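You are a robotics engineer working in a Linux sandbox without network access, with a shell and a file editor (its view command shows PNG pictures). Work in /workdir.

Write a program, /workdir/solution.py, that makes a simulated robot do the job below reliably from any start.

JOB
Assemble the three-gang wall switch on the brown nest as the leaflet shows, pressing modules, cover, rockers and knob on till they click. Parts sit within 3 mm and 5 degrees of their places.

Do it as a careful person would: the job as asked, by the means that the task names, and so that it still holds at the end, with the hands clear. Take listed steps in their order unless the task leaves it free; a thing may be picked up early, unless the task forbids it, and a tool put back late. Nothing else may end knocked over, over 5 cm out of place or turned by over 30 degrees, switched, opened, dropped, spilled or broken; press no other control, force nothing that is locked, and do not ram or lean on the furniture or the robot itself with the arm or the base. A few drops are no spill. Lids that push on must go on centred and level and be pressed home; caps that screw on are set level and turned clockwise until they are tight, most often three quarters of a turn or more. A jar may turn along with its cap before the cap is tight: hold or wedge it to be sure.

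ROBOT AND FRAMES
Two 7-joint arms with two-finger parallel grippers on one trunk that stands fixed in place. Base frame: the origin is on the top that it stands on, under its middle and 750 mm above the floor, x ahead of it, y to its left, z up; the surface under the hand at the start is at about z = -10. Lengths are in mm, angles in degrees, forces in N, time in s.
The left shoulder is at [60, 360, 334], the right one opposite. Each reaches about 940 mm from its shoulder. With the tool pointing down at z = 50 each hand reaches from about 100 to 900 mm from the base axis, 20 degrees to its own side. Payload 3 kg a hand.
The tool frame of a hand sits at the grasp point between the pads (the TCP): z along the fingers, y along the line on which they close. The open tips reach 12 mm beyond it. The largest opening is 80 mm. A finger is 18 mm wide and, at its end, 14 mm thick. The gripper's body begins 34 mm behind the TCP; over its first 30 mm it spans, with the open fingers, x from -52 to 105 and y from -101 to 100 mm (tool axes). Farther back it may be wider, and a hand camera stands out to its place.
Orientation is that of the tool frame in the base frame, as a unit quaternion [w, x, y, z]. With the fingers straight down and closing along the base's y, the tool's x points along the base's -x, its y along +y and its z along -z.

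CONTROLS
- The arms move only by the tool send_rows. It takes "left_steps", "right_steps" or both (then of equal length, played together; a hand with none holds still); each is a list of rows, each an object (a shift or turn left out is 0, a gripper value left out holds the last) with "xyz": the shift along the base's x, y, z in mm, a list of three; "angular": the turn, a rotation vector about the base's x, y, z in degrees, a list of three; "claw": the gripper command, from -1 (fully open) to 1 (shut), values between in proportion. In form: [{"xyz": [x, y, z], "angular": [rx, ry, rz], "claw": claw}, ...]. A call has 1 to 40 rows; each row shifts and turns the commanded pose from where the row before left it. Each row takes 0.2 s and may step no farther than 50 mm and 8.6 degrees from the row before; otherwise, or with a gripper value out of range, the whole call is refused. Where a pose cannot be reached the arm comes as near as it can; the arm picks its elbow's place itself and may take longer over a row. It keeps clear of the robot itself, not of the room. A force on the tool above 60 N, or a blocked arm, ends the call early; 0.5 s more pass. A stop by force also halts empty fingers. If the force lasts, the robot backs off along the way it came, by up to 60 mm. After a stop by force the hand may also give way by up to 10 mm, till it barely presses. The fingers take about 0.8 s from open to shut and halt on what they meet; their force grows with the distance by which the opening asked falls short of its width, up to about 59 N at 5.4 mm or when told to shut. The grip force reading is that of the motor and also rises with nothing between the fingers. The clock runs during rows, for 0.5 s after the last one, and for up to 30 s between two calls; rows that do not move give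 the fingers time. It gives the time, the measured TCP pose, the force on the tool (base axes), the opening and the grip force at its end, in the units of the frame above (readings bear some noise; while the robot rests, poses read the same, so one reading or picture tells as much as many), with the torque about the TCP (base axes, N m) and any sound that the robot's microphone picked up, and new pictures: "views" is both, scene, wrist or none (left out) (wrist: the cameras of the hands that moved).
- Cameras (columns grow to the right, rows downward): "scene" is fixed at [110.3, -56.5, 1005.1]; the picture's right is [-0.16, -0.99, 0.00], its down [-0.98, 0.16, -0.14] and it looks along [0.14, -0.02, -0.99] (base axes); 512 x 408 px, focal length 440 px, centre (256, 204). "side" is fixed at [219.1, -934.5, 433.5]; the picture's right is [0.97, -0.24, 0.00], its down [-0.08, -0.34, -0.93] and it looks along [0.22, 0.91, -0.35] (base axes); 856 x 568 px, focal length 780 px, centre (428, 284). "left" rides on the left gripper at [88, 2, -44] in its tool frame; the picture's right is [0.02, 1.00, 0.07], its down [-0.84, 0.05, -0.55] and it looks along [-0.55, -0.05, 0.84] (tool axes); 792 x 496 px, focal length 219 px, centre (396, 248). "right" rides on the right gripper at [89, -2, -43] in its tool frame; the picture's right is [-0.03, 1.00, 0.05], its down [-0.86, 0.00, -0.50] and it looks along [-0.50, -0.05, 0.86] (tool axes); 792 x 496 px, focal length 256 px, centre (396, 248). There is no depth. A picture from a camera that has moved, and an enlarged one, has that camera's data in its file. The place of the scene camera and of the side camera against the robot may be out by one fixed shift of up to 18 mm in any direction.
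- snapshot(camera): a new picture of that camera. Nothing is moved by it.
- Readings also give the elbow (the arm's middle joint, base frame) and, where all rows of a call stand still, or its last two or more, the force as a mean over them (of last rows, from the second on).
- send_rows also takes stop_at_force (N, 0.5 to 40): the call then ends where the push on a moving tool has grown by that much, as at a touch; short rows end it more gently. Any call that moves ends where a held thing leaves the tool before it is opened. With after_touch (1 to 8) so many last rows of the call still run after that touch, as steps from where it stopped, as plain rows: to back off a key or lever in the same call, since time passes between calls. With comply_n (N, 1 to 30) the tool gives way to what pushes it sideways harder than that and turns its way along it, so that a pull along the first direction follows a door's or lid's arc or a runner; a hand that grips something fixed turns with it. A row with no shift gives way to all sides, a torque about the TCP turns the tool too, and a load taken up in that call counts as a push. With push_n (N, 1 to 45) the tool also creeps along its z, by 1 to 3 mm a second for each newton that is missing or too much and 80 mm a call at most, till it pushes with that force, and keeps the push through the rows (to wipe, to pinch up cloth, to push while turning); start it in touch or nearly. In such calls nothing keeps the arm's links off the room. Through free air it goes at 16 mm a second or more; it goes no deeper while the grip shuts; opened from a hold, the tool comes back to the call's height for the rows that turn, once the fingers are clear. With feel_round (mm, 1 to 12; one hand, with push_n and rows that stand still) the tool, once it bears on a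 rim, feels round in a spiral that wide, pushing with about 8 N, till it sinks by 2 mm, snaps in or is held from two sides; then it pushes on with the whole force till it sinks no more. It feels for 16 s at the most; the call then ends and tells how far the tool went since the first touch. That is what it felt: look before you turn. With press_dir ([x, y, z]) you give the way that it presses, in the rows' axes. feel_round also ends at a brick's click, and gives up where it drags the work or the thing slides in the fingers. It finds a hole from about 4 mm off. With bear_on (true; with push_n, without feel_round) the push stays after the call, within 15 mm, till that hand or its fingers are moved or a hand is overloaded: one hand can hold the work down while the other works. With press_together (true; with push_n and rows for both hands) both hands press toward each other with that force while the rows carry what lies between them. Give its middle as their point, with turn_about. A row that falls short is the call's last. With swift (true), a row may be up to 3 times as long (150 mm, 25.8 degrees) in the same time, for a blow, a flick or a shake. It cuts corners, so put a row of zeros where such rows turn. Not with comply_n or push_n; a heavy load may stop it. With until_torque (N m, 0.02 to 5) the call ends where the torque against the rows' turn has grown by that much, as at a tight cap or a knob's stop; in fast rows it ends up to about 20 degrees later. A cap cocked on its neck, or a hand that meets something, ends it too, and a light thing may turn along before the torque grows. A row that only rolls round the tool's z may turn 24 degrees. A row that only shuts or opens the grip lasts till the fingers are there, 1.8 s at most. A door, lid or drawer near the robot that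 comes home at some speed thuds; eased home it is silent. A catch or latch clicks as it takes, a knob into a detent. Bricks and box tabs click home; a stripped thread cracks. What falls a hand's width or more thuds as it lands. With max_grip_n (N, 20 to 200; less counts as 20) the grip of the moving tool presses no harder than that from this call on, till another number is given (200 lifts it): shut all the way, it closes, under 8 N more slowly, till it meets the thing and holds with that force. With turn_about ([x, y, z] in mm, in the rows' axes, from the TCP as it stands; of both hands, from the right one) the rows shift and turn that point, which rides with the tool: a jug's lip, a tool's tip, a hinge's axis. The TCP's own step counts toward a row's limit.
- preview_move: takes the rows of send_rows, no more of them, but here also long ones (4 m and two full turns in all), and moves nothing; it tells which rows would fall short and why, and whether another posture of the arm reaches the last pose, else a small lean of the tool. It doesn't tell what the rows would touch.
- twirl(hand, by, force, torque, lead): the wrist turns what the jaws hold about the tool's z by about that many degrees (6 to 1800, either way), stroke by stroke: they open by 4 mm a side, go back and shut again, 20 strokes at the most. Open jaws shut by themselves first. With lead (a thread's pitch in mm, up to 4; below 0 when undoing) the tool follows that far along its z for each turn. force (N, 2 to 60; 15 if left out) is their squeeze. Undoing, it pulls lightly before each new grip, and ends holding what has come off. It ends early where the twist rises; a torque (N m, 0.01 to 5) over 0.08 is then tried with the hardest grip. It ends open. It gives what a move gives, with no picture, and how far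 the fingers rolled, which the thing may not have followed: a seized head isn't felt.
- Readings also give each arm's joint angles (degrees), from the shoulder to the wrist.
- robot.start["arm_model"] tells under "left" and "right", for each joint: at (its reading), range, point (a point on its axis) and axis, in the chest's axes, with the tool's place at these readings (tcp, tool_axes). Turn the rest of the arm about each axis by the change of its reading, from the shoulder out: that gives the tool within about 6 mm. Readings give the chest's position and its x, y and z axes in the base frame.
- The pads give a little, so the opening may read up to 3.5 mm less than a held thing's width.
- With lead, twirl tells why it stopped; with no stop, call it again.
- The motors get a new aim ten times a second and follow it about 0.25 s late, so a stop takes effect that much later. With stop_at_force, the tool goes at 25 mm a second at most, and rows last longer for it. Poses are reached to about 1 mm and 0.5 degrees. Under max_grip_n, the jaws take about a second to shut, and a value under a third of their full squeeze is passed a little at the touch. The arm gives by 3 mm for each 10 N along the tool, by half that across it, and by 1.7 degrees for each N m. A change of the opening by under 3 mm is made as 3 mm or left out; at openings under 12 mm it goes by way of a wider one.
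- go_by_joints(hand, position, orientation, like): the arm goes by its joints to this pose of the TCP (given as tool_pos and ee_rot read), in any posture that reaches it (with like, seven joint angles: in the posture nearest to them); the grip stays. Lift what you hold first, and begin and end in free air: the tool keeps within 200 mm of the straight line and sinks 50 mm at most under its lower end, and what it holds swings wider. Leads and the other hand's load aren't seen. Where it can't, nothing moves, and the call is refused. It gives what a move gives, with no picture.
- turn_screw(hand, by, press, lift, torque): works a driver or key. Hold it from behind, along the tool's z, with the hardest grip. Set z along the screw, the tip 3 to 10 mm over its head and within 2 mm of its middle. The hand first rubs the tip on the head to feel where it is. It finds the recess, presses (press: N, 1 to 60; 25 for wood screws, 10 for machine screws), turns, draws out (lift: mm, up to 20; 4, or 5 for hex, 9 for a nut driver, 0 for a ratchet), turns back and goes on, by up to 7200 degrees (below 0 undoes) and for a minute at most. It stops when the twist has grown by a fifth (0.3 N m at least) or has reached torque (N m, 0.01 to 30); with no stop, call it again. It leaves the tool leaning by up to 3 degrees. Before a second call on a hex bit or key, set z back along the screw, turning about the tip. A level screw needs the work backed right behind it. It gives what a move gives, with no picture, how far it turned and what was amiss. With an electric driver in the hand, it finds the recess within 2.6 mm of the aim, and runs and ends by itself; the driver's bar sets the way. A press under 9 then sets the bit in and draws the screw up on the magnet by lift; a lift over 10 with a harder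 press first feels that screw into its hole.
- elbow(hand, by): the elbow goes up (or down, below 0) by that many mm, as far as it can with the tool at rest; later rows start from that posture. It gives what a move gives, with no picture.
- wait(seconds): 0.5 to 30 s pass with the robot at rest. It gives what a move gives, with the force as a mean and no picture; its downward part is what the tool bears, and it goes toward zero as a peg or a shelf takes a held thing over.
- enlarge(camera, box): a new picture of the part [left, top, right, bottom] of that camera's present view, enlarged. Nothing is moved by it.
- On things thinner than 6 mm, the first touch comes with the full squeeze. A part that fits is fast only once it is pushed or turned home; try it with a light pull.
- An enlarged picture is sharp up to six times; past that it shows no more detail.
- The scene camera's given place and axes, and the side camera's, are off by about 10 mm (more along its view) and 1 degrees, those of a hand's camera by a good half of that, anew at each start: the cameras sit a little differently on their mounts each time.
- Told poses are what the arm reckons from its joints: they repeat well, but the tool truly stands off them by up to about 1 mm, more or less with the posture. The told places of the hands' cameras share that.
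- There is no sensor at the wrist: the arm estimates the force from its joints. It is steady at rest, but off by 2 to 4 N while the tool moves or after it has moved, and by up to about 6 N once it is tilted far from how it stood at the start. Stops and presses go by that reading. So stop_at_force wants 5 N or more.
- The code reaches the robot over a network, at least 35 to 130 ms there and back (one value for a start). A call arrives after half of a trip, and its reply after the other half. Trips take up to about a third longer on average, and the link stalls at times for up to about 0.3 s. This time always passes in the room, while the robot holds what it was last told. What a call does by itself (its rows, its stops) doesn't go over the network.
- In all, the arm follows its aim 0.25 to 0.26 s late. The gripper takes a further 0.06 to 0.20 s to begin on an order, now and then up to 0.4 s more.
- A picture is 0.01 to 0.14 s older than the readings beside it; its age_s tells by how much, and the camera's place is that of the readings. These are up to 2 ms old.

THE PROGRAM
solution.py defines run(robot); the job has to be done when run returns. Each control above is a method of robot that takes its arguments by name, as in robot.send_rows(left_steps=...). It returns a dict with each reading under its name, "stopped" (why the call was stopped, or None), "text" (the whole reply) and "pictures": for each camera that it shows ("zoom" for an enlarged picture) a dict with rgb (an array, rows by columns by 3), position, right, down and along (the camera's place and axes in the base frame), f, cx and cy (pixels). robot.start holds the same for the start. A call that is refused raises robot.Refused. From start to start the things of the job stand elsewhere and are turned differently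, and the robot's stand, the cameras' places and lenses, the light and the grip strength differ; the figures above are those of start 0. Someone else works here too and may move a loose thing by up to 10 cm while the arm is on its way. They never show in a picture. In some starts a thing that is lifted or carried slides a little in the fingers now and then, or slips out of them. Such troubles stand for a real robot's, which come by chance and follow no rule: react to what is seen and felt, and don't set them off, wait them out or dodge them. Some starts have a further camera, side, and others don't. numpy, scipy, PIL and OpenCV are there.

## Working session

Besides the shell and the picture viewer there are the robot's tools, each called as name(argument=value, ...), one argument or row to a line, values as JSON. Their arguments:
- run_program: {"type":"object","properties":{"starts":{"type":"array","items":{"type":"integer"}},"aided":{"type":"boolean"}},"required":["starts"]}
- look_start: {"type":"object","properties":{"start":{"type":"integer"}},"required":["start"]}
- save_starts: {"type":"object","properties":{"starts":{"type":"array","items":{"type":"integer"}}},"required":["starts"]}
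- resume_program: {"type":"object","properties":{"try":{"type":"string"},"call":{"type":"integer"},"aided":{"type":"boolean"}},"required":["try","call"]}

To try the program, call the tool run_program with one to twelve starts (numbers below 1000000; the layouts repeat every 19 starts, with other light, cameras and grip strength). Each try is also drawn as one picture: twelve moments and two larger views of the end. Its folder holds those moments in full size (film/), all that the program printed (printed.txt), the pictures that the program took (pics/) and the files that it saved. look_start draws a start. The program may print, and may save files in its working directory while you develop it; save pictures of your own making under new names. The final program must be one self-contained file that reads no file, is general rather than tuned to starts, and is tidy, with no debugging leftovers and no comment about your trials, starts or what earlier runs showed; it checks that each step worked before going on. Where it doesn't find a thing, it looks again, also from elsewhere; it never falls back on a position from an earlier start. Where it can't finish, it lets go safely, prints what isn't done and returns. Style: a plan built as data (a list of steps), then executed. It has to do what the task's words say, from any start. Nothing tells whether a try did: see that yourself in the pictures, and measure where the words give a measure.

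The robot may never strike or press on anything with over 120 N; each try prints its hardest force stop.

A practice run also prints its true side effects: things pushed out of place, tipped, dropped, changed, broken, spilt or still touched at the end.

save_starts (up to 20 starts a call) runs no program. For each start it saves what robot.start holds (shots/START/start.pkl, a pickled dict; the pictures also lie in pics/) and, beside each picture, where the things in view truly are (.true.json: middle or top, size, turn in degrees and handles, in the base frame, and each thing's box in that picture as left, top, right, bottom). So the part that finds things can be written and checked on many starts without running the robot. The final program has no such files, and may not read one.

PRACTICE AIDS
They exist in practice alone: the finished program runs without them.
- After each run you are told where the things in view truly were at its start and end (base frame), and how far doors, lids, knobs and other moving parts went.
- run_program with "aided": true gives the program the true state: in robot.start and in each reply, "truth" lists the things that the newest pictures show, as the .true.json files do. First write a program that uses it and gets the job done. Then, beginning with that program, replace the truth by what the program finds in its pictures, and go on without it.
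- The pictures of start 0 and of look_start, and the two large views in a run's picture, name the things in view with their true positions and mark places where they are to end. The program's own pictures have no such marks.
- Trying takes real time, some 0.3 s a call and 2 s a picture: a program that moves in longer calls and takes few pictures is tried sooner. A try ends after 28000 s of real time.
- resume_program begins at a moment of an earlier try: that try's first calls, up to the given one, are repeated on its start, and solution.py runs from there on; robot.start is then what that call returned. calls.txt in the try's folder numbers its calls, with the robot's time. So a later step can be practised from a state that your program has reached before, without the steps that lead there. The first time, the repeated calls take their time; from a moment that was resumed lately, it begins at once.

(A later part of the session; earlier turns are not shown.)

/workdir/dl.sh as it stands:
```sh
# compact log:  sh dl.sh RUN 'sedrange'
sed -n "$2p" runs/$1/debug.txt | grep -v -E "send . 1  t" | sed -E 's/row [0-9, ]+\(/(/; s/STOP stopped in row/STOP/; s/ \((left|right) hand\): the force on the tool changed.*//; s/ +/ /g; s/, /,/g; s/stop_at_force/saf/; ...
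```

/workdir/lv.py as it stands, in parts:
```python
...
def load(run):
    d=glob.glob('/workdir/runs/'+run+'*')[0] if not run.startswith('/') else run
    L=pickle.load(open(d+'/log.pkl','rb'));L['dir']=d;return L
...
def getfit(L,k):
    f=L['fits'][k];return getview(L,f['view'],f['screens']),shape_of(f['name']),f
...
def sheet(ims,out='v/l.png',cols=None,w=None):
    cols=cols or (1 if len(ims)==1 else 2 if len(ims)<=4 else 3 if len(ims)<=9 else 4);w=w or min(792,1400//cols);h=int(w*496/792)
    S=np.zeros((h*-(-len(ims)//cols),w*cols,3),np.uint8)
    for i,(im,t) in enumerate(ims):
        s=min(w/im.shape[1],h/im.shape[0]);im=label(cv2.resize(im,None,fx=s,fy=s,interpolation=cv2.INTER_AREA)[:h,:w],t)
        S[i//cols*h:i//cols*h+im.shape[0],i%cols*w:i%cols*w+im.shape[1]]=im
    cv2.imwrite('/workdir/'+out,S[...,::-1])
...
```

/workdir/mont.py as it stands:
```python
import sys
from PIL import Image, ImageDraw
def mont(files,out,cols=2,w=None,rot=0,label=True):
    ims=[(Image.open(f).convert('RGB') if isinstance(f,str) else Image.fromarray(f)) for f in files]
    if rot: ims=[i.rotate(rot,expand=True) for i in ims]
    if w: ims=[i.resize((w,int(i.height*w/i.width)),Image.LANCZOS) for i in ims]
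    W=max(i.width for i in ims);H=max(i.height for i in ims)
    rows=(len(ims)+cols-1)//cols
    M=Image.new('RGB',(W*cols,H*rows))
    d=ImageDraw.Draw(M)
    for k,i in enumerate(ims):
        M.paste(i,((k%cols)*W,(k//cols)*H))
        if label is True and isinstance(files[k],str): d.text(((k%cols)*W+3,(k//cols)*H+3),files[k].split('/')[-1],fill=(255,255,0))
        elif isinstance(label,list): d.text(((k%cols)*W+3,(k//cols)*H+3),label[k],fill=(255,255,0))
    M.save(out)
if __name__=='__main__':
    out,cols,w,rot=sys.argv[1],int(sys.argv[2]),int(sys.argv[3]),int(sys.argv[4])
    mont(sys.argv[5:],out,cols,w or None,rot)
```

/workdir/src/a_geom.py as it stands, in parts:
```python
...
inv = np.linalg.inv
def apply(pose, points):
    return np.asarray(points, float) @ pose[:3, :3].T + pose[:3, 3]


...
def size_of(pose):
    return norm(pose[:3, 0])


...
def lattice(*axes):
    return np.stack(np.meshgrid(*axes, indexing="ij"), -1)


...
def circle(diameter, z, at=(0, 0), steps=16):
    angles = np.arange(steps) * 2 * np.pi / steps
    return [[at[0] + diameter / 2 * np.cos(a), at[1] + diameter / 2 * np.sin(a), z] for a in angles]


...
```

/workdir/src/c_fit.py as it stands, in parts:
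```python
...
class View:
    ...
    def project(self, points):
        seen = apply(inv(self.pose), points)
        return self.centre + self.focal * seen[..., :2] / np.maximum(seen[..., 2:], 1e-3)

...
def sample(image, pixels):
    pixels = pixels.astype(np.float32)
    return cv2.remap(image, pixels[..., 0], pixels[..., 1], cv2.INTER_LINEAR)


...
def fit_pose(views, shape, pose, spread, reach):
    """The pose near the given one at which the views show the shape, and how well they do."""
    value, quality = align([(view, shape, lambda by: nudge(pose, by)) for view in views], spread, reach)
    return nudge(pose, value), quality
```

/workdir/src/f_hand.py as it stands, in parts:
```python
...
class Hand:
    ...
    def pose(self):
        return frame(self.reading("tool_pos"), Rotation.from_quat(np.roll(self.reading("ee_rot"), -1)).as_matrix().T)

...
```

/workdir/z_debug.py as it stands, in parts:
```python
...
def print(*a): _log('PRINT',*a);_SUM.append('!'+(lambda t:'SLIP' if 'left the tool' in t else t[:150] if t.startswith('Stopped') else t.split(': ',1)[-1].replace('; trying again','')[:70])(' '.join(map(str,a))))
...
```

View /workdir/v/l.png

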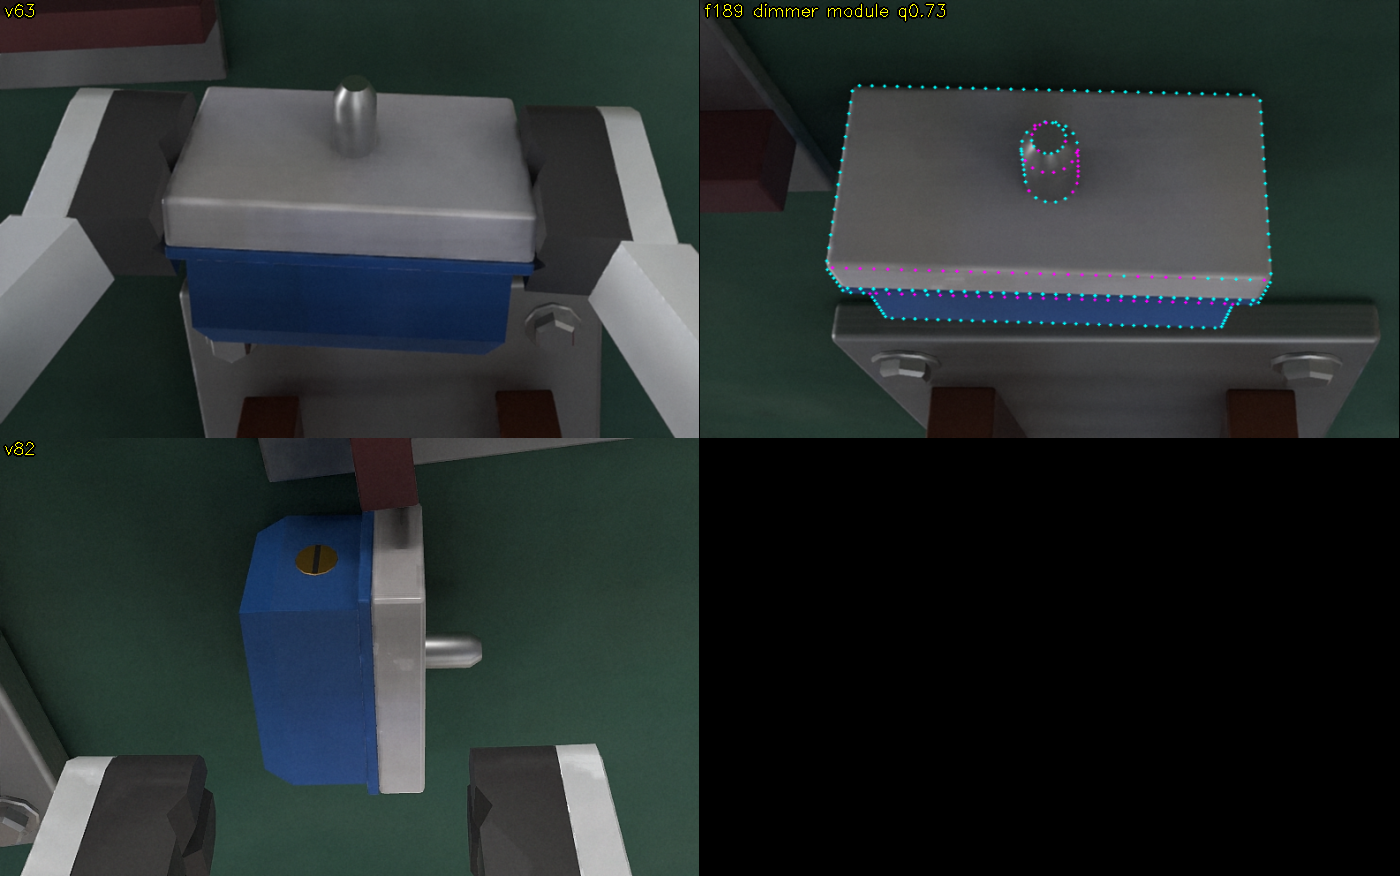

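```bash
cd /workdir && grep -n "grid\|FOUND" runs/046_start38/debug.txt | head -32 | cut -c1-170; grep -h "stand q" runs/04[46]*/debug.txt | cut -c1-120
```

```text
43:  47   judge recognise grid frame v20 0.51 fit#18 q0.59 [267.4  92.1 -10. ] yaw-84.5 tilt0.0 d [-0.2 -2.2  0.2]
44:  49   judge recognise grid frame v21 0.00
45:  50   judge recognise grid frame v22 0.00
46:  51   judge recognise grid frame v23 0.00
47:  52   judge recognise grid frame v24 0.00
68:  95   judge recognise grid frame v43 0.60 fit#115 q0.69 [268.4  82.7   0.9] yaw-84.5 tilt0.0 d [ 0.1 -0.9 -0. ]
86: 122   judge recognise grid frame v56 0.59 fit#165 q0.70 [269.8  83.4  -9.3] yaw-84.4 tilt0.0 d [-1.1  2.3  0.9]
88: 122 FOUND nest [344.6 -79.7 -10.2] yaw-84.5 tilt0.0
89: 122 FOUND cover frame [ 165.3 -151.9  -10.3] yaw-240.6 tilt0.0
90: 122 FOUND grid frame [269.8  83.4  -9.3] yaw-84.4 tilt0.0
91: 122 FOUND dimmer module [469.  -25.5   0.3] yaw58.7 tilt87.0
92: 122 FOUND heater module [ 540.5 -273.9    0.4] yaw-41.1 tilt87.0
93: 122 FOUND light module [ 224.5 -332.2    0.3] yaw-99.7 tilt87.0
94: 122 FOUND red rocker [435.8 -71.4 -10.3] yaw-224.4 tilt0.0
95: 122 FOUND knob [242.1 108.2  -0.4] yaw-174.5 tilt87.0
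96: 122 FOUND white rocker [ 487.8 -248.8  -10.2] yaw-197.7 tilt0.0
100: 126 MOVE grid frame right seat cost 1.4 w24 take [269.8  83.4   2.6] yaw-174 tilt0 put [344.6 -79.7  32.9] yaw-174 tilt0
101: 127   judge <genexpr> grid frame v57 0.22 fit#170 q0.30 [261.7  83.8  -8.5] yaw-84.6 tilt0.5 d [-8.1  0.4  0.9]
102: 127   judge <genexpr> grid frame v57 0.52 fit#172 q0.64 [268.7  82.4   1. ] yaw-84.4 tilt0.1 d [0. 0. 0.]
105: 128 MOVE grid frame right seat cost 0.0 w23 take [268.7  82.4   7.2] yaw-174 tilt0 put [344.6 -79.7  27.1] yaw-174 tilt0
107: 130   judge <genexpr> grid frame v58 0.52 fit#173 q0.62 [268.9  82.2   0.8] yaw-84.4 tilt0.1 d [ 0.2 -0.3 -0.3]
108: 130   judge <genexpr> grid frame v58 0.52 fit#175 q0.62 [268.9  82.2   0.8] yaw-84.4 tilt0.0 d [-0. -0. -0.]
116: 137    fit#176 v59 grid frame q0.53 [-0.5  0.1 -0.3  0.2 -0.4 -0.2  0. ]
120: 139    fit#178 v60 grid frame q0.54 [ 0.   0.1  0.   0.2 -0.   0.2  0. ]
131: 146    fit#180 v61 grid frame q0.60 [-0.2  0.4 -0.1  0.   0.   0.1  0. ]
132: 147    fit#181 v61 grid frame q0.61 [-0.1  0.4  0.  -0.  -0.2  0.1  0. ]
133: 147    fit#182 v61 grid frame q0.61 [-0.1  0.4 -2.5 -0.  -0.2  0.1  0. ]
134: 147    fit#183 v61 grid frame q0.61 [ 0.4  0.5 -0.1 -0.2  0.1  0.1  0. ]
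136: 147 DONE grid frame
484: 574    fit#251 v85 grid frame q0.77 [0.2 1.1 0.4 0.  0.  0.2 0. ]
488: 578    fit#253 v86 grid frame q0.78 [-0.3 -0.1 -0.3  0.   0.   0.   0. ]
508: 602    fit#258 v87 grid frame q0.74 [ 0.1 -0.6 -0.   0.   0.  -0.1  0. ]
  81    fit#104 v43 stand q0.39 [-6.1  6.8  0.   0.   0.   5.1  0. ]
 112    fit#180 v56 stand q0.36 [-1.1  0.7  0.   0.   0.  -0.   0. ]
  78    fit#96 v40 stand q0.50 [-0.2 -0.8  0.   0.   0.   0.   0. ]
  96    fit#89 v43 stand q0.47 [2.4 5.8 0.  0.  0.  7.1 0. ]
  95    fit#102 v44 stand q0.55 [-0.2 -0.1  0.   0.   0.  -0.   0. ]
 123    fit#140 v47 stand q0.48 [-0.1  0.5  0.   0.   0.   0.   0. ]
```

```bash
cd /workdir && grep -H "stand q" runs/04[46]*/debug.txt | cut -c1-140; python3 lv.py 046_start40 f180 046_start45 f96 046_start46 f89 046_start48 f102 046_start52 f140 046_start38 v56
```

```text
runs/044_start11/debug.txt:  81    fit#104 v43 stand q0.39 [-6.1  6.8  0.   0.   0.   5.1  0. ]
runs/044_start17/debug.txt: 112    fit#180 v56 stand q0.36 [-1.1  0.7  0.   0.   0.  -0.   0. ]
runs/044_start18/debug.txt:  78    fit#96 v40 stand q0.50 [-0.2 -0.8  0.   0.   0.   0.   0. ]
runs/046_start40/debug.txt:  96    fit#89 v43 stand q0.47 [2.4 5.8 0.  0.  0.  7.1 0. ]
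runs/046_start45/debug.txt:  95    fit#102 v44 stand q0.55 [-0.2 -0.1  0.   0.   0.  -0.   0. ]
runs/046_start52/debug.txt: 123    fit#140 v47 stand q0.48 [-0.1  0.5  0.   0.   0.   0.   0. ]
```

View /workdir/v/l.png

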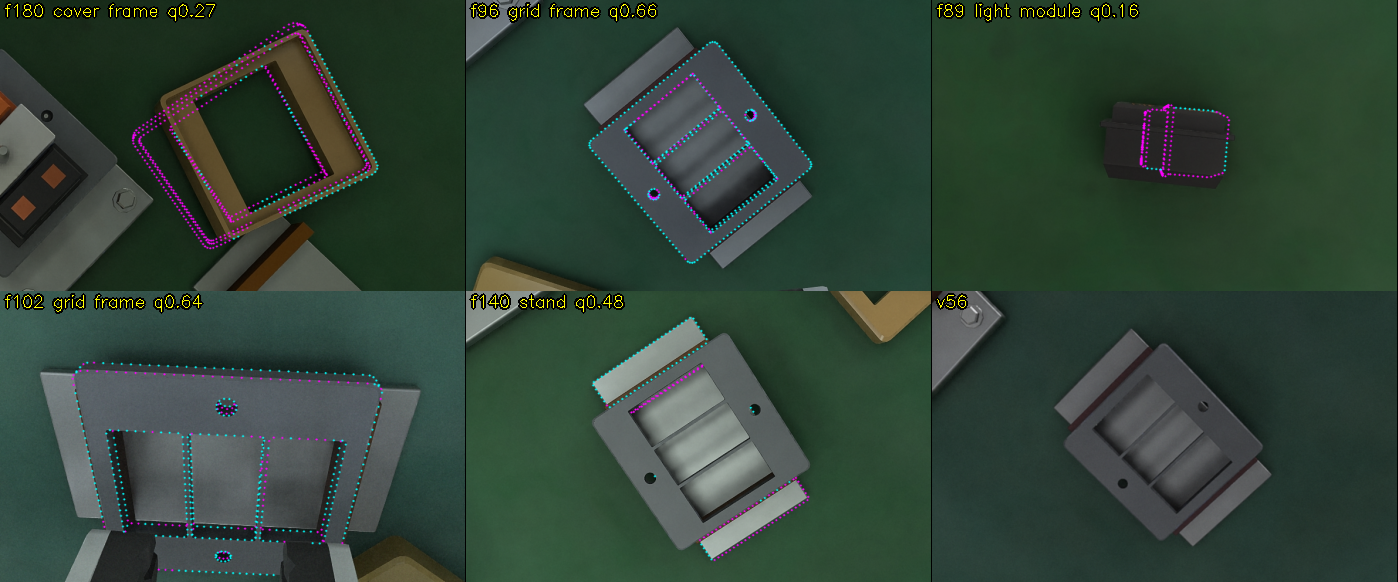

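```bash
cd /workdir && grep -H "FOUND grid\|TABLE" runs/046*/debug.txt | cut -c1-140; cat > t1.py <<'E'
from lv import *
L=load('046_start38')
V,sh,f=getfit(L,165)
print(size_of(f['start']),size_of(f['pose']),f['spread'],f['reach'],L['table'],L['size'])
for k in range(158,170):
    g=L['fits'][k];print(k,g['name'],g['view'],g['start'][:3,3].round(1),g['pose'][:3,3].round(1),round(size_of(g['pose']),3),round(g['q'],2))
for sp in [(4,4,.7,0,0,10,0),(4,4,3,0,0,10,0)]:
    p,q=fit_pose([V],sh,f['start'],sp,f['reach']);print(p[:3,3],q)
E
python3 t1.py; cat dev.py | head -40
```

```text
runs/046_start38/debug.txt:  25 TABLE -10.24
runs/046_start38/debug.txt: 122 FOUND grid frame [269.8  83.4  -9.3] yaw-84.4 tilt0.0
runs/046_start40/debug.txt:  25 TABLE -6.74
runs/046_start40/debug.txt:  96 FOUND grid frame [234.7 167.1   4.9] yaw-94.7 tilt0.0
runs/046_start45/debug.txt:  23 TABLE -1.1400000000000001
runs/046_start45/debug.txt:  95 FOUND grid frame [283.5  60.1  10.4] yaw-95.9 tilt0.0
runs/046_start46/debug.txt:  26 TABLE -1.1400000000000001
runs/046_start46/debug.txt:  98 FOUND grid frame [290.3 150.7  -0.2] yaw-87.4 tilt0.0
runs/046_start48/debug.txt:  24 TABLE -5.64
runs/046_start48/debug.txt:  85 FOUND grid frame [262.7  87.6  -4.6] yaw-92.4 tilt0.0
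runs/046_start52/debug.txt:  25 TABLE -2.14
runs/046_start52/debug.txt: 123 FOUND grid frame [ 251.9 -121.6    9.5] yaw-96.1 tilt0.0
0.9330704738254204 0.9718618395114509 (4, 4, 0.7, 0, 0, 10, 1) 9.526590605966197 -10.24 0.9330704738254204
158 heater module 54 [ 538.4 -271.3   -2. ] [ 536.9 -267.8   -2.1] 0.931 0.37
159 heater module 54 [ 534.7 -267.6    0.3] [ 532.6 -268.7    0.4] 0.937 0.18
160 heater module 54 [ 539.1 -275.2    0.3] [ 540.5 -273.9    0.4] 0.938 0.7
161 heater module 54 [ 536.9 -269.9    6.7] [ 536.4 -267.7    6.5] 0.923 0.23
162 grid frame 56 [270.7  68.4   1. ] [270.1  66.9   0.9] 0.931 0.3
163 grid frame 56 [270.7  68.4   1. ] [270.1  66.9   0.9] 0.931 0.3
164 grid frame 56 [270.9  81.1 -10.2] [269.8  83.4  -9.3] 0.972 0.7
165 grid frame 56 [270.9  81.1 -10.2] [269.8  83.4  -9.3] 0.972 0.7
166 grid frame 56 [269.1  83.9   1. ] [268.5  82.4   0.9] 0.93 0.36
167 grid frame 56 [269.1  83.9   1. ] [268.5  82.4   0.9] 0.93 0.36
168 grid frame 56 [272.8  83.4 -10.2] [270.8  79.4  -9.7] 0.958 0.2
169 grid frame 56 [272.8  83.4 -10.2] [270.8  79.4  -9.7] 0.958 0.2
[271.22  82.02  -9.39] 0.2784866126234194
[268.67  82.44   0.14] 0.7052879455364209
import glob, pickle, sys, time
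for _f in sorted(glob.glob('/workdir/src/*.py')): exec(compile(open(_f).read(),_f,'exec'))
from mont import mont
np.set_printoptions(precision=2,suppress=True,linewidth=200)
def toolpose(read,h):
    q=read[h+'_ee_rot'];T=np.eye(4);T[:3,:3]=Rotation.from_quat(q[1:]+q[:1]).as_matrix();T[:3,3]=read[h+'_tool_pos'];return T
def campose(p):
    T=np.eye(4);T[:3,:3]=Rotation.from_matrix(np.stack([p['right'],p['down'],p['along']],1)).as_matrix();T[:3,3]=p['position'];return T
def overlay(view,items,crop=True,up=1,gain=1.0,pad=20):
    im=np.clip(view.rgb*float(gain),0,255).astype(np.uint8)
    if up!=1: im=cv2.resize(im,None,fx=up,fy=up,interpolation=cv2.INTER_CUBIC)
    P=[]
    for shape,pose in items:
        pr=EdgeProbe(view,shape,pose,1,0.12)
        if not len(pr.points): continue
        pl,su=pr.nearest(np.zeros(len(pr.points)),max(0.2,0.8/pr.scale))
        px=(pr.pixels+.5)*up-.5;P.append(px)
        for (u,v),s in zip(px,su): cv2.circle(im,(int(u*16),int(v*16)),20,(0,255,255) if s>.4 else (255,0,255),-1,cv2.LINE_AA,4)
    if crop and P:
        P=np.vstack(P);a=np.maximum(P.min(0)-pad,0).astype(int);b=(P.max(0)+pad).astype(int);im=im[a[1]:b[1],a[0]:b[0]]
    return im
def sample_ids(shape):
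    """(body, i, j, share) for each edge sample"""
    out=[];pts=[]
    for k,body in enumerate(shape.solids+shape.holes):
        for ends,pair in body.edges:
            a,b=body.points[ends];n=int(norm(b-a)/shape.spacing+0.6)
            for s in (np.arange(n)+.5)/max(n,1): out.append((k,ends[0],ends[1],s));pts.append(a+s*(b-a))
    pts=np.array(pts);real=np.ones(len(pts),bool)
    for h in shape.holes: real&=h.distance(pts)>-0.02
    return [o for o,r in zip(out,real) if r]
def pts_of(shape,ids):
    B=shape.solids+shape.holes
    return np.array([B[k].points[i]*(1-s)+B[k].points[j]*s for k,i,j,s in ids])
def fit_params(make,par,free,groups,widths=(0.8,0.5,0.35,0.25,0.2,0.15),prior=1.5):
    """groups: dict(sights=[(view,pose_at)],value,spread). joint GN over shape parameters"""
    par=dict(par);p0=dict(par)
    for width in widths:
        shape=make(**par);ids=sample_ids(shape);P0=pts_of(shape,ids)
        D=[(pts_of(make(**{**par,k:par[k]+.01}),ids)-P0) for k in free]
```

```bash
cd /workdir && cat > t1.py <<'E'
from lv import *
ims=[]
for run,z in (('046_start38',8),('046_start45',8),('046_start48',8),('046_start40',8)):
    L=load(run)
    k=[i for i,f in enumerate(L['fits']) if f['name']=='nest' and tuple(f['spread'])==(6,6,0,0,0,3,3)][0]
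    V,sh,f=getfit(L,k)
    P=lattice(np.arange(-80,80,.2),np.arange(55,-55,-.2),[z])[:,:,0].transpose(1,0,2)
    im=sample(V.rgb,V.project(apply(f['pose'],P))).copy()
    for x in range(-70,71,10):
        for y in range(-50,51,10): cv2.circle(im,(int((x+80)*5),int((55-y)*5)),1,(255,255,0),-1)
    ims.append((im,run+' cam %s'%apply(inv(f['pose']),V.pose[:3,3]).round()))
sheet(ims)
E
python3 t1.py
```

```text
(no output)
```

View /workdir/v/l.png

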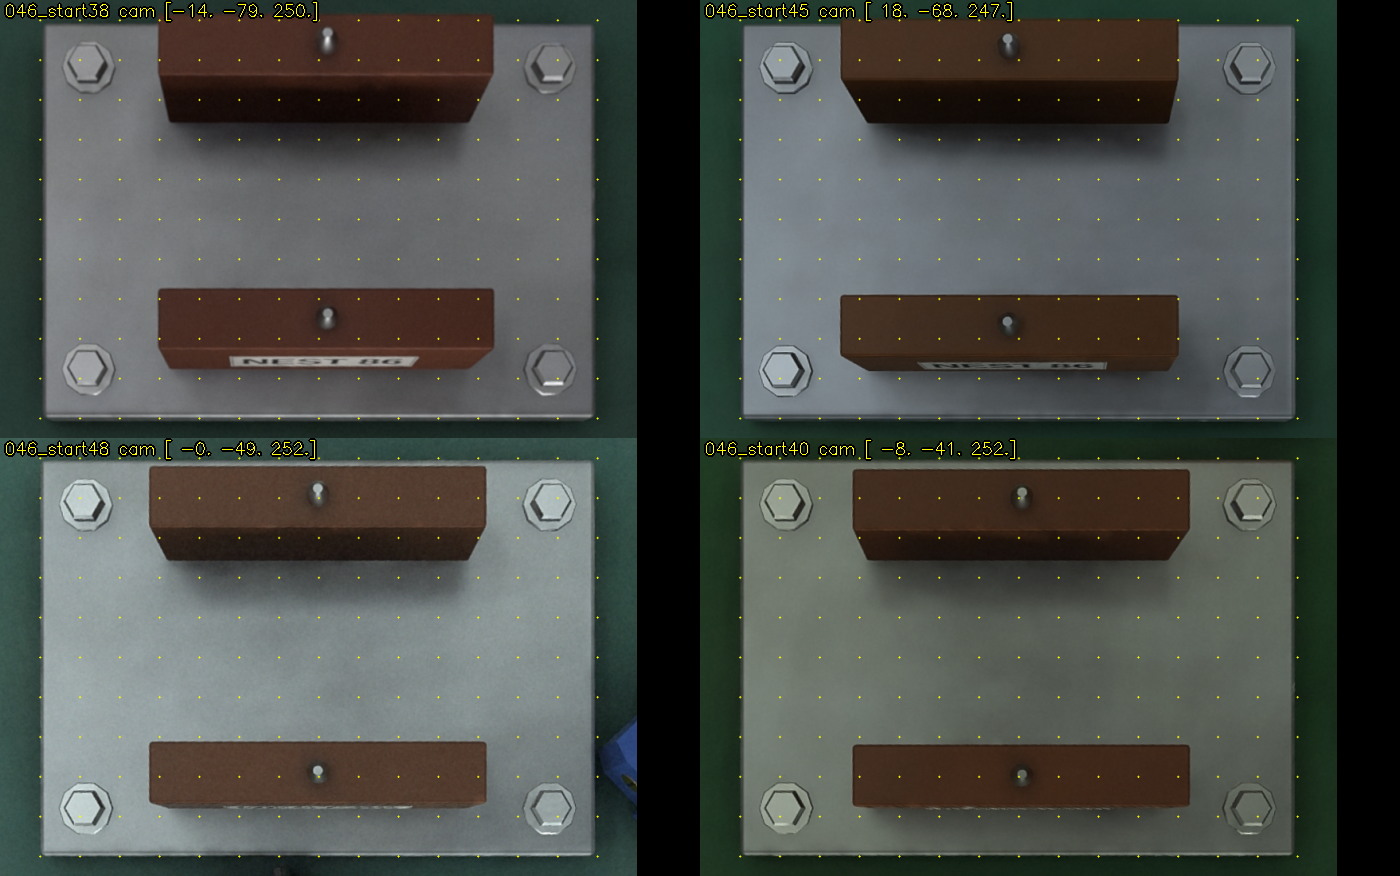

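```bash
cd /workdir && grep "knob" runs/046_start38/debug.txt | grep -v " 0.00$" | cut -c1-150 | head -30
```

```text
  31 ORDER ('white rocker', 'knob', 'red rocker')
  77   judge recognise knob v34 0.06 fit#69 q0.14 [ 207.7 -165.1  -10.2] yaw0.3 tilt0.0 d [-4.8  0.2  0. ]
  81   judge recognise knob v37 0.20 fit#81 q0.26 [ 607.9 -401.4   -0.3] yaw-124.6 tilt87.0 d [2.8 0.3 0.1]
  83   judge recognise knob v38 0.17 fit#86 q0.27 [  59.5 -273.7   -0.4] yaw-169.9 tilt87.0 d [-2.5  0.7  0. ]
  85   judge recognise knob v39 0.12 fit#93 q0.15 [ 663.1 -473.5   -0.3] yaw25.9 tilt87.0 d [2.5 0.1 0.1]
  99   judge recognise knob v46 0.39 fit#127 q0.51 [242.1 108.2  -0.4] yaw-174.5 tilt87.0 d [-0.   0.7  0. ]
 100   judge recognise knob v47 0.26 fit#130 q0.33 [294.8  56.7  -0.4] yaw5.9 tilt87.0 d [-0.  -0.7 -0. ]
 102   judge recognise knob v48 0.38 fit#141 q0.50 [247.5  52.1  -0.4] yaw-174.7 tilt87.0 d [ 0.6 -0.7  0. ]
 122 FOUND knob [242.1 108.2  -0.4] yaw-174.5 tilt87.0
1107 MOVE knob left DETOUR cost 6.0 w20 take [235.6 107.6   6.4] yaw5 tilt-0 put [305.7 157.    5.5] yaw0 tilt47
1109   judge <genexpr> knob v124 0.12 fit#376 q0.20 [248.  104.5  -0.3] yaw-174.5 tilt87.0 d [ 5.9 -3.7  0.1]
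1109   judge <genexpr> knob v124 0.10
1109 PRINT knob: it is not where it was; trying again
1118   judge recognise knob v127 0.12 fit#386 q0.19 [305.8 -24.2  -0.4] yaw6.7 tilt87.0 d [2.5 0.8 0. ]
1122   judge recognise knob v127 0.40
1125   judge recognise knob v128 0.08 fit#422 q0.12 [342.9 -13.9  -0.4] yaw-83.3 tilt87.0 d [ 0.1  0.8 -0. ]
1128   judge recognise knob v128 0.38 fit#442 q0.50 [341.1 -10.8   5.4] yaw-80.6 tilt60.6 d [-0.1  0.2  0.3]
1134   judge recognise knob v130 0.10 fit#458 q0.13 [ 52.4 269.1  -0.4] yaw47.0 tilt87.0 d [-1.2 -1.7 -0. ]
1138   judge recognise knob v130 0.14 fit#482 q0.18 [ 60.8 272.5  -4.2] yaw-43.5 tilt70.8 d [ 0.1  0.2 -0. ]
1140   judge recognise knob v131 0.09 fit#490 q0.14 [337.8 -15.2  -0.4] yaw-79.6 tilt87.0 d [-0.9 -0.6  0. ]
1144   judge recognise knob v131 0.40 fit#513 q0.56 [337.3 -11.2   6.9] yaw-231.5 tilt66.6 d [0.5 0.5 1.1]
1147   judge recognise knob v132 0.07 fit#527 q0.12 [314.9 -13.1   7.6] yaw-79.4 tilt87.0 d [ 2.9  1.6 -0. ]
1151   judge recognise knob v132 0.35
1157   judge recognise knob v134 0.15 fit#562 q0.19 [254.   85.   -0.4] yaw-170.6 tilt87.0 d [0.1 0.  0. ]
1161   judge recognise knob v134 0.12
1163   judge recognise knob v135 0.28 fit#598 q0.36 [282.5  99.1  -0.4] yaw5.2 tilt87.0 d [ 0.1 -0.7  0. ]
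1167   judge recognise knob v135 0.11 fit#618 q0.14 [286.8  89.2   2.5] yaw-78.7 tilt136.0 d [ 0.  -0.  -0.1]
1170   judge recognise knob v136 0.61 fit#631 q0.68 [244.2 135.2  -0.7] yaw-84.0 tilt87.0 d [-0.2  0.  -0.2]
1225 MOVE knob left DETOUR cost 5.3 w19 take [245.  127.5   8.6] yaw-264 tilt-24 put [309.1 157.    2.9] yaw0 tilt47
1227 PRINT knob: it is not where it was; trying again
```

```bash
cd /workdir && sh dl.sh 046_start40 '/DONE light/,/DONE cover/' 200 | grep -v "go_b\|preview\|REFUSED\|NOSWING\| 0.00$" | grep -E "MOVE|PRINT|STOP|thud|NOGO|recognise|genexpr|cover frame q" | cut -c1-175
```

```text
 404 MOVE cover frame right seat cost 1.9 w18 take [380. 123.6 11. ] yaw9 tilt0 put [337.1 7.5 45.6] yaw-268 tilt0
 405 <genexpr> cover frame v69 0.88 fit#163 q0.91 [374.7 156.2 -6. ] yaw8.7 tilt0.1 d [-0.4 0.5 0.7]
 405 <genexpr> cover frame v69 0.88
 411 PRINT cover frame: stopped (right hand): the held thing left the tool; the commanded pose is now the measured one; trying again
 417 recognise cover frame v71 0.50 fit#166 q0.55 [190.4 86.1 4. ] yaw72.9 tilt180.0 d [ 1.1 -1.2 0.2]
 422 recognise cover frame v71 0.84
 445 MOVE cover frame right DETOUR cost 11.3 w18 take [167.5 115.2 11.6] yaw-109 tilt-21 put [ 324.5 -290.2 52. ] yaw-90 tilt83
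 446 PRINT cover frame: it is not where it was; trying again
 455 recognise cover frame v74 0.72 fit#200 q0.76 [138.8 96.3 3.9] yaw78.1 tilt180.0 d [ 0.6 -1.2 0.1]
 476 NOGO right [111.2 123. 8.5] yaw-102 tilt-21
 476 NOGO right [111.2 123.2 8.6] yaw-102 tilt-24
 478 NOGO right [166.5 69.5 8.5] yaw78 tilt-21
 479 NOGO right [175. 109.6 8.5] yaw-102 tilt-21
 481 NOGO right [175. 109.8 8.6] yaw-102 tilt-24
 482 NOGO right [175. 109.9 8.8] yaw-102 tilt-27
 486 MOVE cover frame right DETOUR cost 17.6 w18 take [166.5 69.3 8.6] yaw78 tilt-24 put [ 389.6 -259.7 51.7] yaw90 tilt82
 488 <genexpr> cover frame v75 0.80 fit#203 q0.85 [139.4 96.8 4.7] yaw78.1 tilt179.9 d [0.5 0.5 0.8]
 488 <genexpr> cover frame v75 0.80 fit#205 q0.85 [139.4 96.8 4.7] yaw78.1 tilt179.9 d [ 0. 0. -0.]
 506 fit#206 v76 cover frame q0.92 [-2.1 0.3 2.7 2.6 1.8 -0.3 0. ]
 518 recognise cover frame v78 0.81 fit#208 q0.86 [ 420.9 -230.6 3.9] yaw-257.3 tilt180.0 d [-1.5 -1.4 0. ]
 542 MOVE cover frame right DETOUR cost 11.5 w18 take [ 457.3 -243.6 8.6] yaw-257 tilt-24 put [ 397.6 -267.7 51.7] yaw90 tilt82
 544 <genexpr> cover frame v79 0.83 fit#211 q0.88 [ 420.9 -230.2 4.5] yaw-257.3 tilt179.9 d [-0.1 0.4 0.6]
 544 <genexpr> cover frame v79 0.83 fit#213 q0.88 [ 420.9 -230.2 4.5] yaw-257.3 tilt179.9 d [-0. 0. -0.]
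 556 fit#214 v80 cover frame q0.93 [ 0.7 -0. 0.5 0.5 1. 0.2 0. ]
 559 r 19 saf: 9 t615 [397.0,-268.0,55.4] F [3.1,3.1,2.1] w 0.0 q [ 45 39 -3 128 -46 89 -11] STOP stopped in (right hand): the held thing left the tool; the commanded pose is 
 566 recognise cover frame v82 0.74 fit#215 q0.78 [ 366.3 -298.2 3.9] yaw-267.5 tilt180.0 d [ 0.2 2.3 -0. ]
 590 MOVE cover frame right DETOUR cost 11.5 w18 take [ 399.7 -317.4 8.6] yaw-268 tilt-24 put [ 397.5 -267.7 51.6] yaw90 tilt82
 591 <genexpr> cover frame v83 0.84 fit#217 q0.88 [ 366.9 -299.4 4.3] yaw-267.6 tilt180.0 d [ 0.6 -1.2 0.5]
 591 <genexpr> cover frame v83 0.84 fit#219 q0.88 [ 366.9 -299.4 4.3] yaw-267.6 tilt180.0 d [-0. -0. 0.]
 603 fit#220 v84 cover frame q0.91 [ 0.8 -0. 0.5 0.2 1.3 0.2 0. ]
 617 recognise cover frame v86 0.14 fit#222 q0.20 [ 300.8 -123.4 -6.7] yaw-220.0 tilt0.0 d [-0.4 1.8 0. ]
 631 recognise cover frame v88 0.06 fit#263 q0.09 [ 223.5 -144.6 -6.8] yaw50.1 tilt0.0 d [ 5.6 -2.5 -0.1]
 637 recognise cover frame v88 0.03
 642 recognise cover frame v89 0.10 fit#294 q0.27 [292.7 -20.3 -6.8] yaw-216.2 tilt0.0 d [-0.2 -0.6 -0. ]
 646 recognise cover frame v89 0.02 fit#318 q0.19 [253.2 -66.6 -2.8] yaw-37.3 tilt15.7 d [-0.9 -0.8 -0.4]
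 650 recognise cover frame v90 0.10 fit#333 q0.14 [426.9 -12. -6.7] yaw35.3 tilt0.0 d [-1.2 1.5 0. ]
 664 recognise cover frame v92 0.07 fit#368 q0.12 [ 465.3 -238. -6.7] yaw-228.2 tilt0.0 d [-0.4 -0.3 -0. ]
 672 recognise cover frame v93 0.07 fit#408 q0.10 [ 546.6 -294.8 3.9] yaw-257.4 tilt180.0 d [-0.7 -5.8 0. ]
 684 recognise cover frame v95 0.09 fit#440 q0.13 [451. 65.8 -6.8] yaw-201.8 tilt0.0 d [ 1.2 -2.1 -0.1]
 695 recognise cover frame v96 0.07 fit#478 q0.09 [ 696.5 -217.3 3.9] yaw48.9 tilt180.0 d [ 2.3 -1.7 0.1]
 707 recognise cover frame v98 0.08 fit#513 q0.12 [473.8 246.7 -6.7] yaw-207.5 tilt0.0 d [-0.4 -0.1 0.1]
 724 recognise cover frame v100 0.79 fit#545 q0.86 [ 216.1 -590. 3.9] yaw40.8 tilt180.0 d [ 0.2 -1.3 0. ]
 744 MOVE cover frame right DETOUR cost 12.0 w18 take [ 253.1 -601. 8.8] yaw-139 tilt-27 put [ 332.4 -267.5 51.8] yaw90 tilt79
 745 <genexpr> cover frame v101 0.85 fit#549 q0.90 [ 215.9 -589.2 4.4] yaw40.8 tilt179.9 d [-0.2 0.8 0.5]
 745 <genexpr> cover frame v101 0.85
 760 fit#552 v102 cover frame q0.91 [ 0.7 -0.2 0.7 -1.7 1.9 -0. 0. ]
 773 recognise cover frame v104 0.07 fit#554 q0.11 [ 509.7 -274.1 -6.7] yaw-229.2 tilt0.0 d [ 0.8 -0.7 0. ]
 782 recognise cover frame v105 0.11 fit#589 q0.15 [ 468.6 -103.1 -6.6] yaw-260.1 tilt0.0 d [0.1 1.8 0.1]
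 794 recognise cover frame v107 0.10 fit#628 q0.13 [ 563.7 -204.9 -6.7] yaw71.3 tilt0.0 d [-0.2 2.9 0. ]
 802 recognise cover frame v108 0.11 fit#662 q0.15 [369.8 -14.6 -6.8] yaw-229.0 tilt0.0 d [-1.9 0.7 -0. ]
 810 recognise cover frame v109 0.01 fit#702 q0.02 [462.8 -6.5 -6.7] yaw-253.0 tilt0.0 d [ 0.5 -0.6 -0. ]
 820 recognise cover frame v111 0.07 fit#740 q0.13 [ 416. -386.9 -6.8] yaw23.1 tilt0.0 d [ 0.3 0. -0. ]
 829 recognise cover frame v112 0.08 fit#775 q0.13 [ 498.5 -320.5 3.9] yaw35.8 tilt180.0 d [-0.2 -1.2 0. ]
 833 recognise cover frame v112 0.05
 841 recognise cover frame v114 0.10 fit#812 q0.14 [ 475.9 -454.2 -6.7] yaw28.6 tilt0.0 d [2.9 1.1 0. ]
 845 recognise cover frame v114 0.05 fit#836 q0.08 [ 464.9 -442.8 5.6] yaw-14.7 tilt178.7 d [-0. 0. 0.]
 849 recognise cover frame v115 0.09 fit#842 q0.14 [ 553.1 -182.6 -6.7] yaw40.5 tilt0.0 d [0.7 1.1 0. ]
 857 recognise cover frame v116 0.09 fit#883 q0.20 [ 684.2 -331.5 3.2] yaw-241.0 tilt0.0 d [-0.4 0.2 -0. ]
 861 recognise cover frame v116 0.11 fit#909 q0.26 [ 606.4 -353.3 20.5] yaw-140.4 tilt35.3 d [-8.2 4.9 11. ]
 868 recognise cover frame v118 0.09 fit#914 q0.13 [ 445.6 -163.9 -6.8] yaw21.4 tilt0.0 d [ 2.3 1.9 -0. ]
 880 recognise cover frame v120 0.08 fit#953 q0.11 [ 457.1 -626.3 -6.8] yaw-252.1 tilt0.0 d [ 0.1 0.6 -0. ]
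 884 recognise cover frame v120 0.05 fit#981 q0.09 [ 445.3 -624.3 -2.3] yaw-116.7 tilt8.9 d [-1. -2.3 1.8]
 888 recognise cover frame v121 0.12 fit#989 q0.17 [ 616.9 -574.3 -6.7] yaw-252.1 tilt0.0 d [ 0.3 -2.9 -0. ]
 892 recognise cover frame v121 0.05 fit#1010 q0.23 [ 614.8 -561.7 12.4] yaw24.6 tilt156.7 d [-0.6 2.1 2.8]
 895 recognise cover frame v122 0.05 fit#1021 q0.11 [ 584.7 -438.8 -6.7] yaw-250.4 tilt0.0 d [3.9 2.6 0.1]
 899 recognise cover frame v122 0.07 fit#1052 q0.12 [ 568.5 -427. 36.5] yaw58.9 tilt120.1 d [ 0.8 -0.1 0.5]
 911 recognise cover frame v125 0.86 fit#1056 q0.88 [ 233.3 -379.8 -6.7] yaw7.5 tilt0.0 d [-0.3 0. -0. ]
 913 MOVE cover frame right seat cost 3.9 w18 take [ 239.9 -411.7 13.4] yaw8 tilt48 put [336.9 9.9 48.1] yaw-268 tilt48
 914 <genexpr> cover frame v126 0.80 fit#1060 q0.86 [ 233.8 -379.1 -6.5] yaw7.6 tilt0.1 d [0.5 0.6 0.2]
 915 <genexpr> cover frame v126 0.80
 919 PRINT cover frame: stopped (right hand): the held thing left the tool; the commanded pose is now the measured one; trying again
 925 recognise cover frame v128 0.76 fit#1063 q0.79 [ 278.4 -371.3 -6.7] yaw23.0 tilt0.0 d [ 0. -1.5 0. ]
 934 MOVE cover frame left seat cost 2.2 w18 take [ 265.6 -341.3 11. ] yaw-157 tilt0 put [272. 4.7 45.6] yaw-88 tilt0
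 936 <genexpr> cover frame v129 0.76 fit#1065 q0.88 [ 277.7 -370.8 -6.8] yaw23.0 tilt0.2 d [-0.7 0.5 -0.1]
 936 <genexpr> cover frame v129 0.76 fit#1067 q0.88 [ 277.7 -370.8 -6.8] yaw23.0 tilt0.2 d [0. 0. 0.]
 941 PRINT cover frame: stopped (left hand): the held thing left the tool; the commanded pose is now the measured one; trying again
 948 recognise cover frame v131 0.69 fit#1068 q0.82 [ 269.6 -304.2 -6.8] yaw33.6 tilt0.0 d [ 1. 1.1 -0. ]
 953 MOVE cover frame left seat cost 1.8 w18 take [ 251.7 -277.2 10.9] yaw-146 tilt0 put [272.1 4.7 45.6] yaw-88 tilt0
 954 <genexpr> cover frame v132 0.76 fit#1070 q0.89 [ 269.3 -304.1 -6.7] yaw33.6 tilt0.1 d [-0.4 0.1 0. ]
 955 <genexpr> cover frame v132 0.76 fit#1072 q0.89 [ 269.3 -304.1 -6.7] yaw33.6 tilt0.1 d [0. 0. 0.]
 960 PRINT cover frame: stopped (left hand): the held thing left the tool; the commanded pose is now the measured one; trying again
 967 recognise cover frame v134 0.66 fit#1073 q0.71 [ 302.5 -155.7 -6.7] yaw64.0 tilt0.0 d [0.8 0.5 0. ]
 971 MOVE cover frame left seat cost 1.7 w18 take [ 331.8 -169.9 11. ] yaw-116 tilt0 put [337.1 7.5 45.6] yaw-88 tilt0
 972 <genexpr> cover frame v135 0.79 fit#1077 q0.89 [ 302.2 -156.1 -6.7] yaw64.0 tilt0.2 d [-0.3 -0.4 0. ]
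 972 <genexpr> cover frame v135 0.79 fit#1079 q0.89 [ 302.2 -156.1 -6.7] yaw64.0 tilt0.2 d [-0. -0. -0.]
 981 fit#1080 v136 cover frame q0.86 [ 0.2 -0. -0. -0.1 -0.2 -0.2 0. ]
 983 fit#1082 v137 cover frame q0.85 [-0. -0. -0. -0. -0. 0. 0.]
1015 fit#1084 v138 cover frame q0.80 [-0.1 -0.5 0.9 0. 0. -0.3 0. ]
1015 fit#1085 v138 cover frame q0.83 [-0.1 -0.5 0.8 0.1 0.2 -0.4 0. ]
1015 fit#1086 v138 cover frame q0.83 [-0.1 -0.5 -4.2 0.1 0.2 -0.4 0. ]
1015 fit#1087 v138 cover frame q0.83 [-1.1 -0.3 -6.4 0.3 -0. -0.1 0. ]
1031 fit#1089 v139 cover frame q0.83 [-0.3 0. -0.5 0. 0. -0.1 0. ]
1031 fit#1090 v139 cover frame q0.85 [-0.3 0.1 -0.4 0.2 0.1 -0.1 0. ]
1031 fit#1091 v139 cover frame q0.85 [-0.3 0.1 -5.4 0.2 0.1 -0.1 0. ]
1031 fit#1092 v139 cover frame q0.85 [ 0.3 0.1 -1.4 0.2 0.1 -0. 0. ]
```

```bash
cd /workdir && awk '($1>=404&&$1<=412)||($1>=915&&$1<=919)||($1>=936&&$1<=941)||($1>=955&&$1<=960)||($1>=972&&$1<=981)' runs/046_start40/debug.txt | grep -v "judge\|send . 1 " | sed -E 's/ +/ /g; s/, /,/g' | cut -c1-150; echo; awk '($1>=603&&$1<=612)||($1>=760&&$1<=768)' runs/046_start40/debug.txt | grep -v "judge\|send . 1 " | sed -E 's/ +/ /g; s/, /,/g' | cut -c1-150
```

```text
 404 send r 2 t436 [380.4,123.9,49.4] F [0.8,-0.1,0.4] w 10.4 
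 404 MOVE cover frame right seat cost 1.9 w18 take [380. 123.6 11. ] yaw9 tilt0 put [337.1 7.5 45.6] yaw-268 tilt0
 404 send r 2 t437 [380.2,123.9,49.3] F [0.6,-0.2,0.5] w 24.4 
 406 send r 2 t439 [379.3,123.9,22.6] F [0.3,-0.1,0.9] w 24.4 
 407 send r 3 {'stop_at_force': 7} t440 [379.2,123.6,11.3] F [0.7,-0.2,1.3] w 24.4 
 408 send r 2 t441 [379.1,123.6,11.4] F [0.8,-0.9,0.9] w 16.7 
 409 send r 3 t442 [379.3,123.5,47.3] F [0.5,0.6,-0.5] w 16.7 
 410 go_b r 0 t444 [364.0,68.3,105.5] F [0.0,2.3,-1.1] w 16.7 q [ 54 18 1 133 -2 29 5] 
 411 go_b r 0 t446 [353.3,39.8,127.8] F [-1.1,0.0,0.2] w 0.0 q [ 56 12 -2 138 0 30 -16] STOP stopped (right hand): the held thing left the tool; the c
 411 PRINT cover frame: stopped (right hand): the held thing left the tool; the commanded pose is now the measured one; trying again
 412 send r 5 t448 [352.8,39.4,142.7] F [0.3,0.5,0.7] w 0.0 
 915 send r 2 t925 [240.1,-410.8,21.8] F [1.7,0.5,3.6] w 22.7 
 916 send r 3 {'stop_at_force': 7} t926 [240.9,-411.0,14.2] F [2.2,0.9,3.7] w 22.7 
 916 send r 2 t927 [240.8,-411.0,14.1] F [2.3,0.9,3.8] w 16.8 
 918 send r 4 t929 [240.5,-410.6,69.1] F [2.1,0.9,1.7] w 16.8 
 918 go_b r 0 t930 [285.0,-385.3,71.5] F [0.6,0.8,2.6] w 11.8 q [ -9 11 10 155 -16 61 -3] 
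 919 go_b r 0 t931 [284.7,-385.4,71.5] F [0.7,0.9,2.7] w 0.0 q [-10 11 10 155 -16 61 -3] STOP stopped (right hand): the held thing left the tool; the 
 919 PRINT cover frame: stopped (right hand): the held thing left the tool; the commanded pose is now the measured one; trying again
 936 send l 2 t963 [264.7,-341.1,22.4] F [1.1,-1.2,0.9] w 24.4 
 937 send l 3 {'stop_at_force': 7} t965 [264.4,-340.9,10.7] F [0.3,-1.5,0.3] w 24.4 
 938 send l 2 t966 [264.4,-340.9,10.8] F [0.3,-1.5,0.4] w 16.7 
 938 send l 3 t967 [265.1,-340.6,45.8] F [0.2,-1.1,-0.2] w 16.7 
 939 REFUSED go_by_joints was refused: it found no way there; nothing moved
 939 REFUSED go_by_joints was refused: it found no way there; nothing moved
 940 send l 4 t969 [251.6,-314.3,62.5] F [0.6,-0.7,0.4] w 16.7 
 941 go_b l 0 t971 [248.6,-280.7,76.8] F [-0.3,-0.9,-0.1] w 0.0 q [ 50 45 28 96 -29 48 -56] STOP stopped (left hand): the held thing left the tool; th
 941 PRINT cover frame: stopped (left hand): the held thing left the tool; the commanded pose is now the measured one; trying again
 955 send l 2 t998 [251.7,-277.1,21.7] F [-0.5,-0.3,0.6] w 23.9 
 956 send l 3 {'stop_at_force': 7} t999 [251.3,-277.0,11.0] F [0.7,-0.4,-0.1] w 23.9 
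 956 send l 2 t1000 [251.3,-277.0,11.0] F [0.6,-0.5,-0.1] w 16.7 
 957 send l 3 t1001 [250.9,-277.3,47.0] F [1.6,-0.9,0.3] w 16.7 
 958 go_b l 0 t1003 [265.6,-216.9,67.3] F [0.8,0.2,0.7] w 16.7 q [ 60 35 10 112 -10 35 -56] 
 959 go_b l 0 t1004 [276.1,-148.9,84.7] F [1.9,-0.8,-0.6] w 16.7 q [ 59 25 8 126 -8 30 -46] 
 960 go_b l 0 t1005 [277.5,-123.7,89.3] F [1.3,-0.5,0.8] w 0.0 q [ 58 22 8 131 -7 28 -42] STOP stopped (left hand): the held thing left the tool; the 
 960 PRINT cover frame: stopped (left hand): the held thing left the tool; the commanded pose is now the measured one; trying again
 973 send l 2 t1028 [331.5,-170.2,22.4] F [1.4,-0.8,1.1] w 23.9 
 974 send l 3 {'stop_at_force': 7} t1029 [331.4,-170.8,10.9] F [-0.1,0.0,1.1] w 23.9 
 975 send l 2 t1030 [331.4,-170.7,10.9] F [0.2,0.0,1.2] w 16.7 
 975 send l 3 t1032 [330.1,-170.4,46.6] F [0.7,-1.2,0.1] w 16.7 
 976 go_b l 0 t1033 [339.9,-128.5,70.2] F [1.5,-1.1,0.6] w 16.7 q [ 57 28 3 124 -4 29 -46] 
 977 go_b l 0 t1034 [343.9,-84.6,91.7] F [0.0,-1.2,0.6] w 16.7 q [ 56 21 2 132 -3 28 -43] 
 978 go_b l 0 t1035 [343.1,-38.7,109.3] F [-0.1,-1.2,0.5] w 16.7 q [ 54 14 1 140 -1 27 -39] 
 979 go_b l 0 t1036 [336.8,7.0,122.6] F [1.7,-2.0,0.7] w 16.7 q [ 52 7 0 147 0 26 -36] 
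 980 send l 3 t1038 [337.3,7.5,67.6] F [0.8,-1.0,-0.4] w 16.7 
 981 fit#1080 v136 cover frame q0.86 [ 0.2 -0. -0. -0.1 -0.2 -0.2 0. ]
 981 fit#1081 v136 light module q0.56 [-0.3 -0.9 -0.5 0. 0. 0. 0. ]

 603 fit#220 v84 cover frame q0.91 [ 0.8 -0. 0.5 0.2 1.3 0.2 0. ]
 607 send r 19 {'stop_at_force': 9} t667 [397.3,-268.2,51.2] F [1.6,2.6,4.5] w 16.9 q [ 45 40 -3 128 -47 89 -11] 
 608 send r 2 t669 [397.2,-268.3,50.3] F [1.1,2.9,0.6] w 23.0 
 610 send r 16 {'stop_at_force': 10} t672 [397.7,-194.9,60.5] F [1.9,1.5,1.6] w 23.0 q [ 48 43 0 118 -42 96 -13] 
 611 send r 5 t674 [396.8,-195.5,150.8] F [1.6,4.6,0.2] w 23.0 
 760 fit#552 v102 cover frame q0.91 [ 0.7 -0.2 0.7 -1.7 1.9 -0. 0. ]
 763 send r 19 {'stop_at_force': 9} t798 [333.1,-267.3,50.7] F [2.9,3.4,2.6] w 16.7 q [ 60 36 -12 138 -37 80 -10] 
 764 send r 2 t799 [333.1,-267.3,50.7] F [3.0,3.2,2.0] w 22.7 
 767 send r 16 {'stop_at_force': 10} t803 [333.6,-193.8,65.2] F [2.8,1.5,0.7] w 22.7 q [ 62 37 -8 128 -32 89 -12] 
 768 send r 5 t805 [333.0,-194.2,155.4] F [0.8,4.3,0.5] w 22.7 
```

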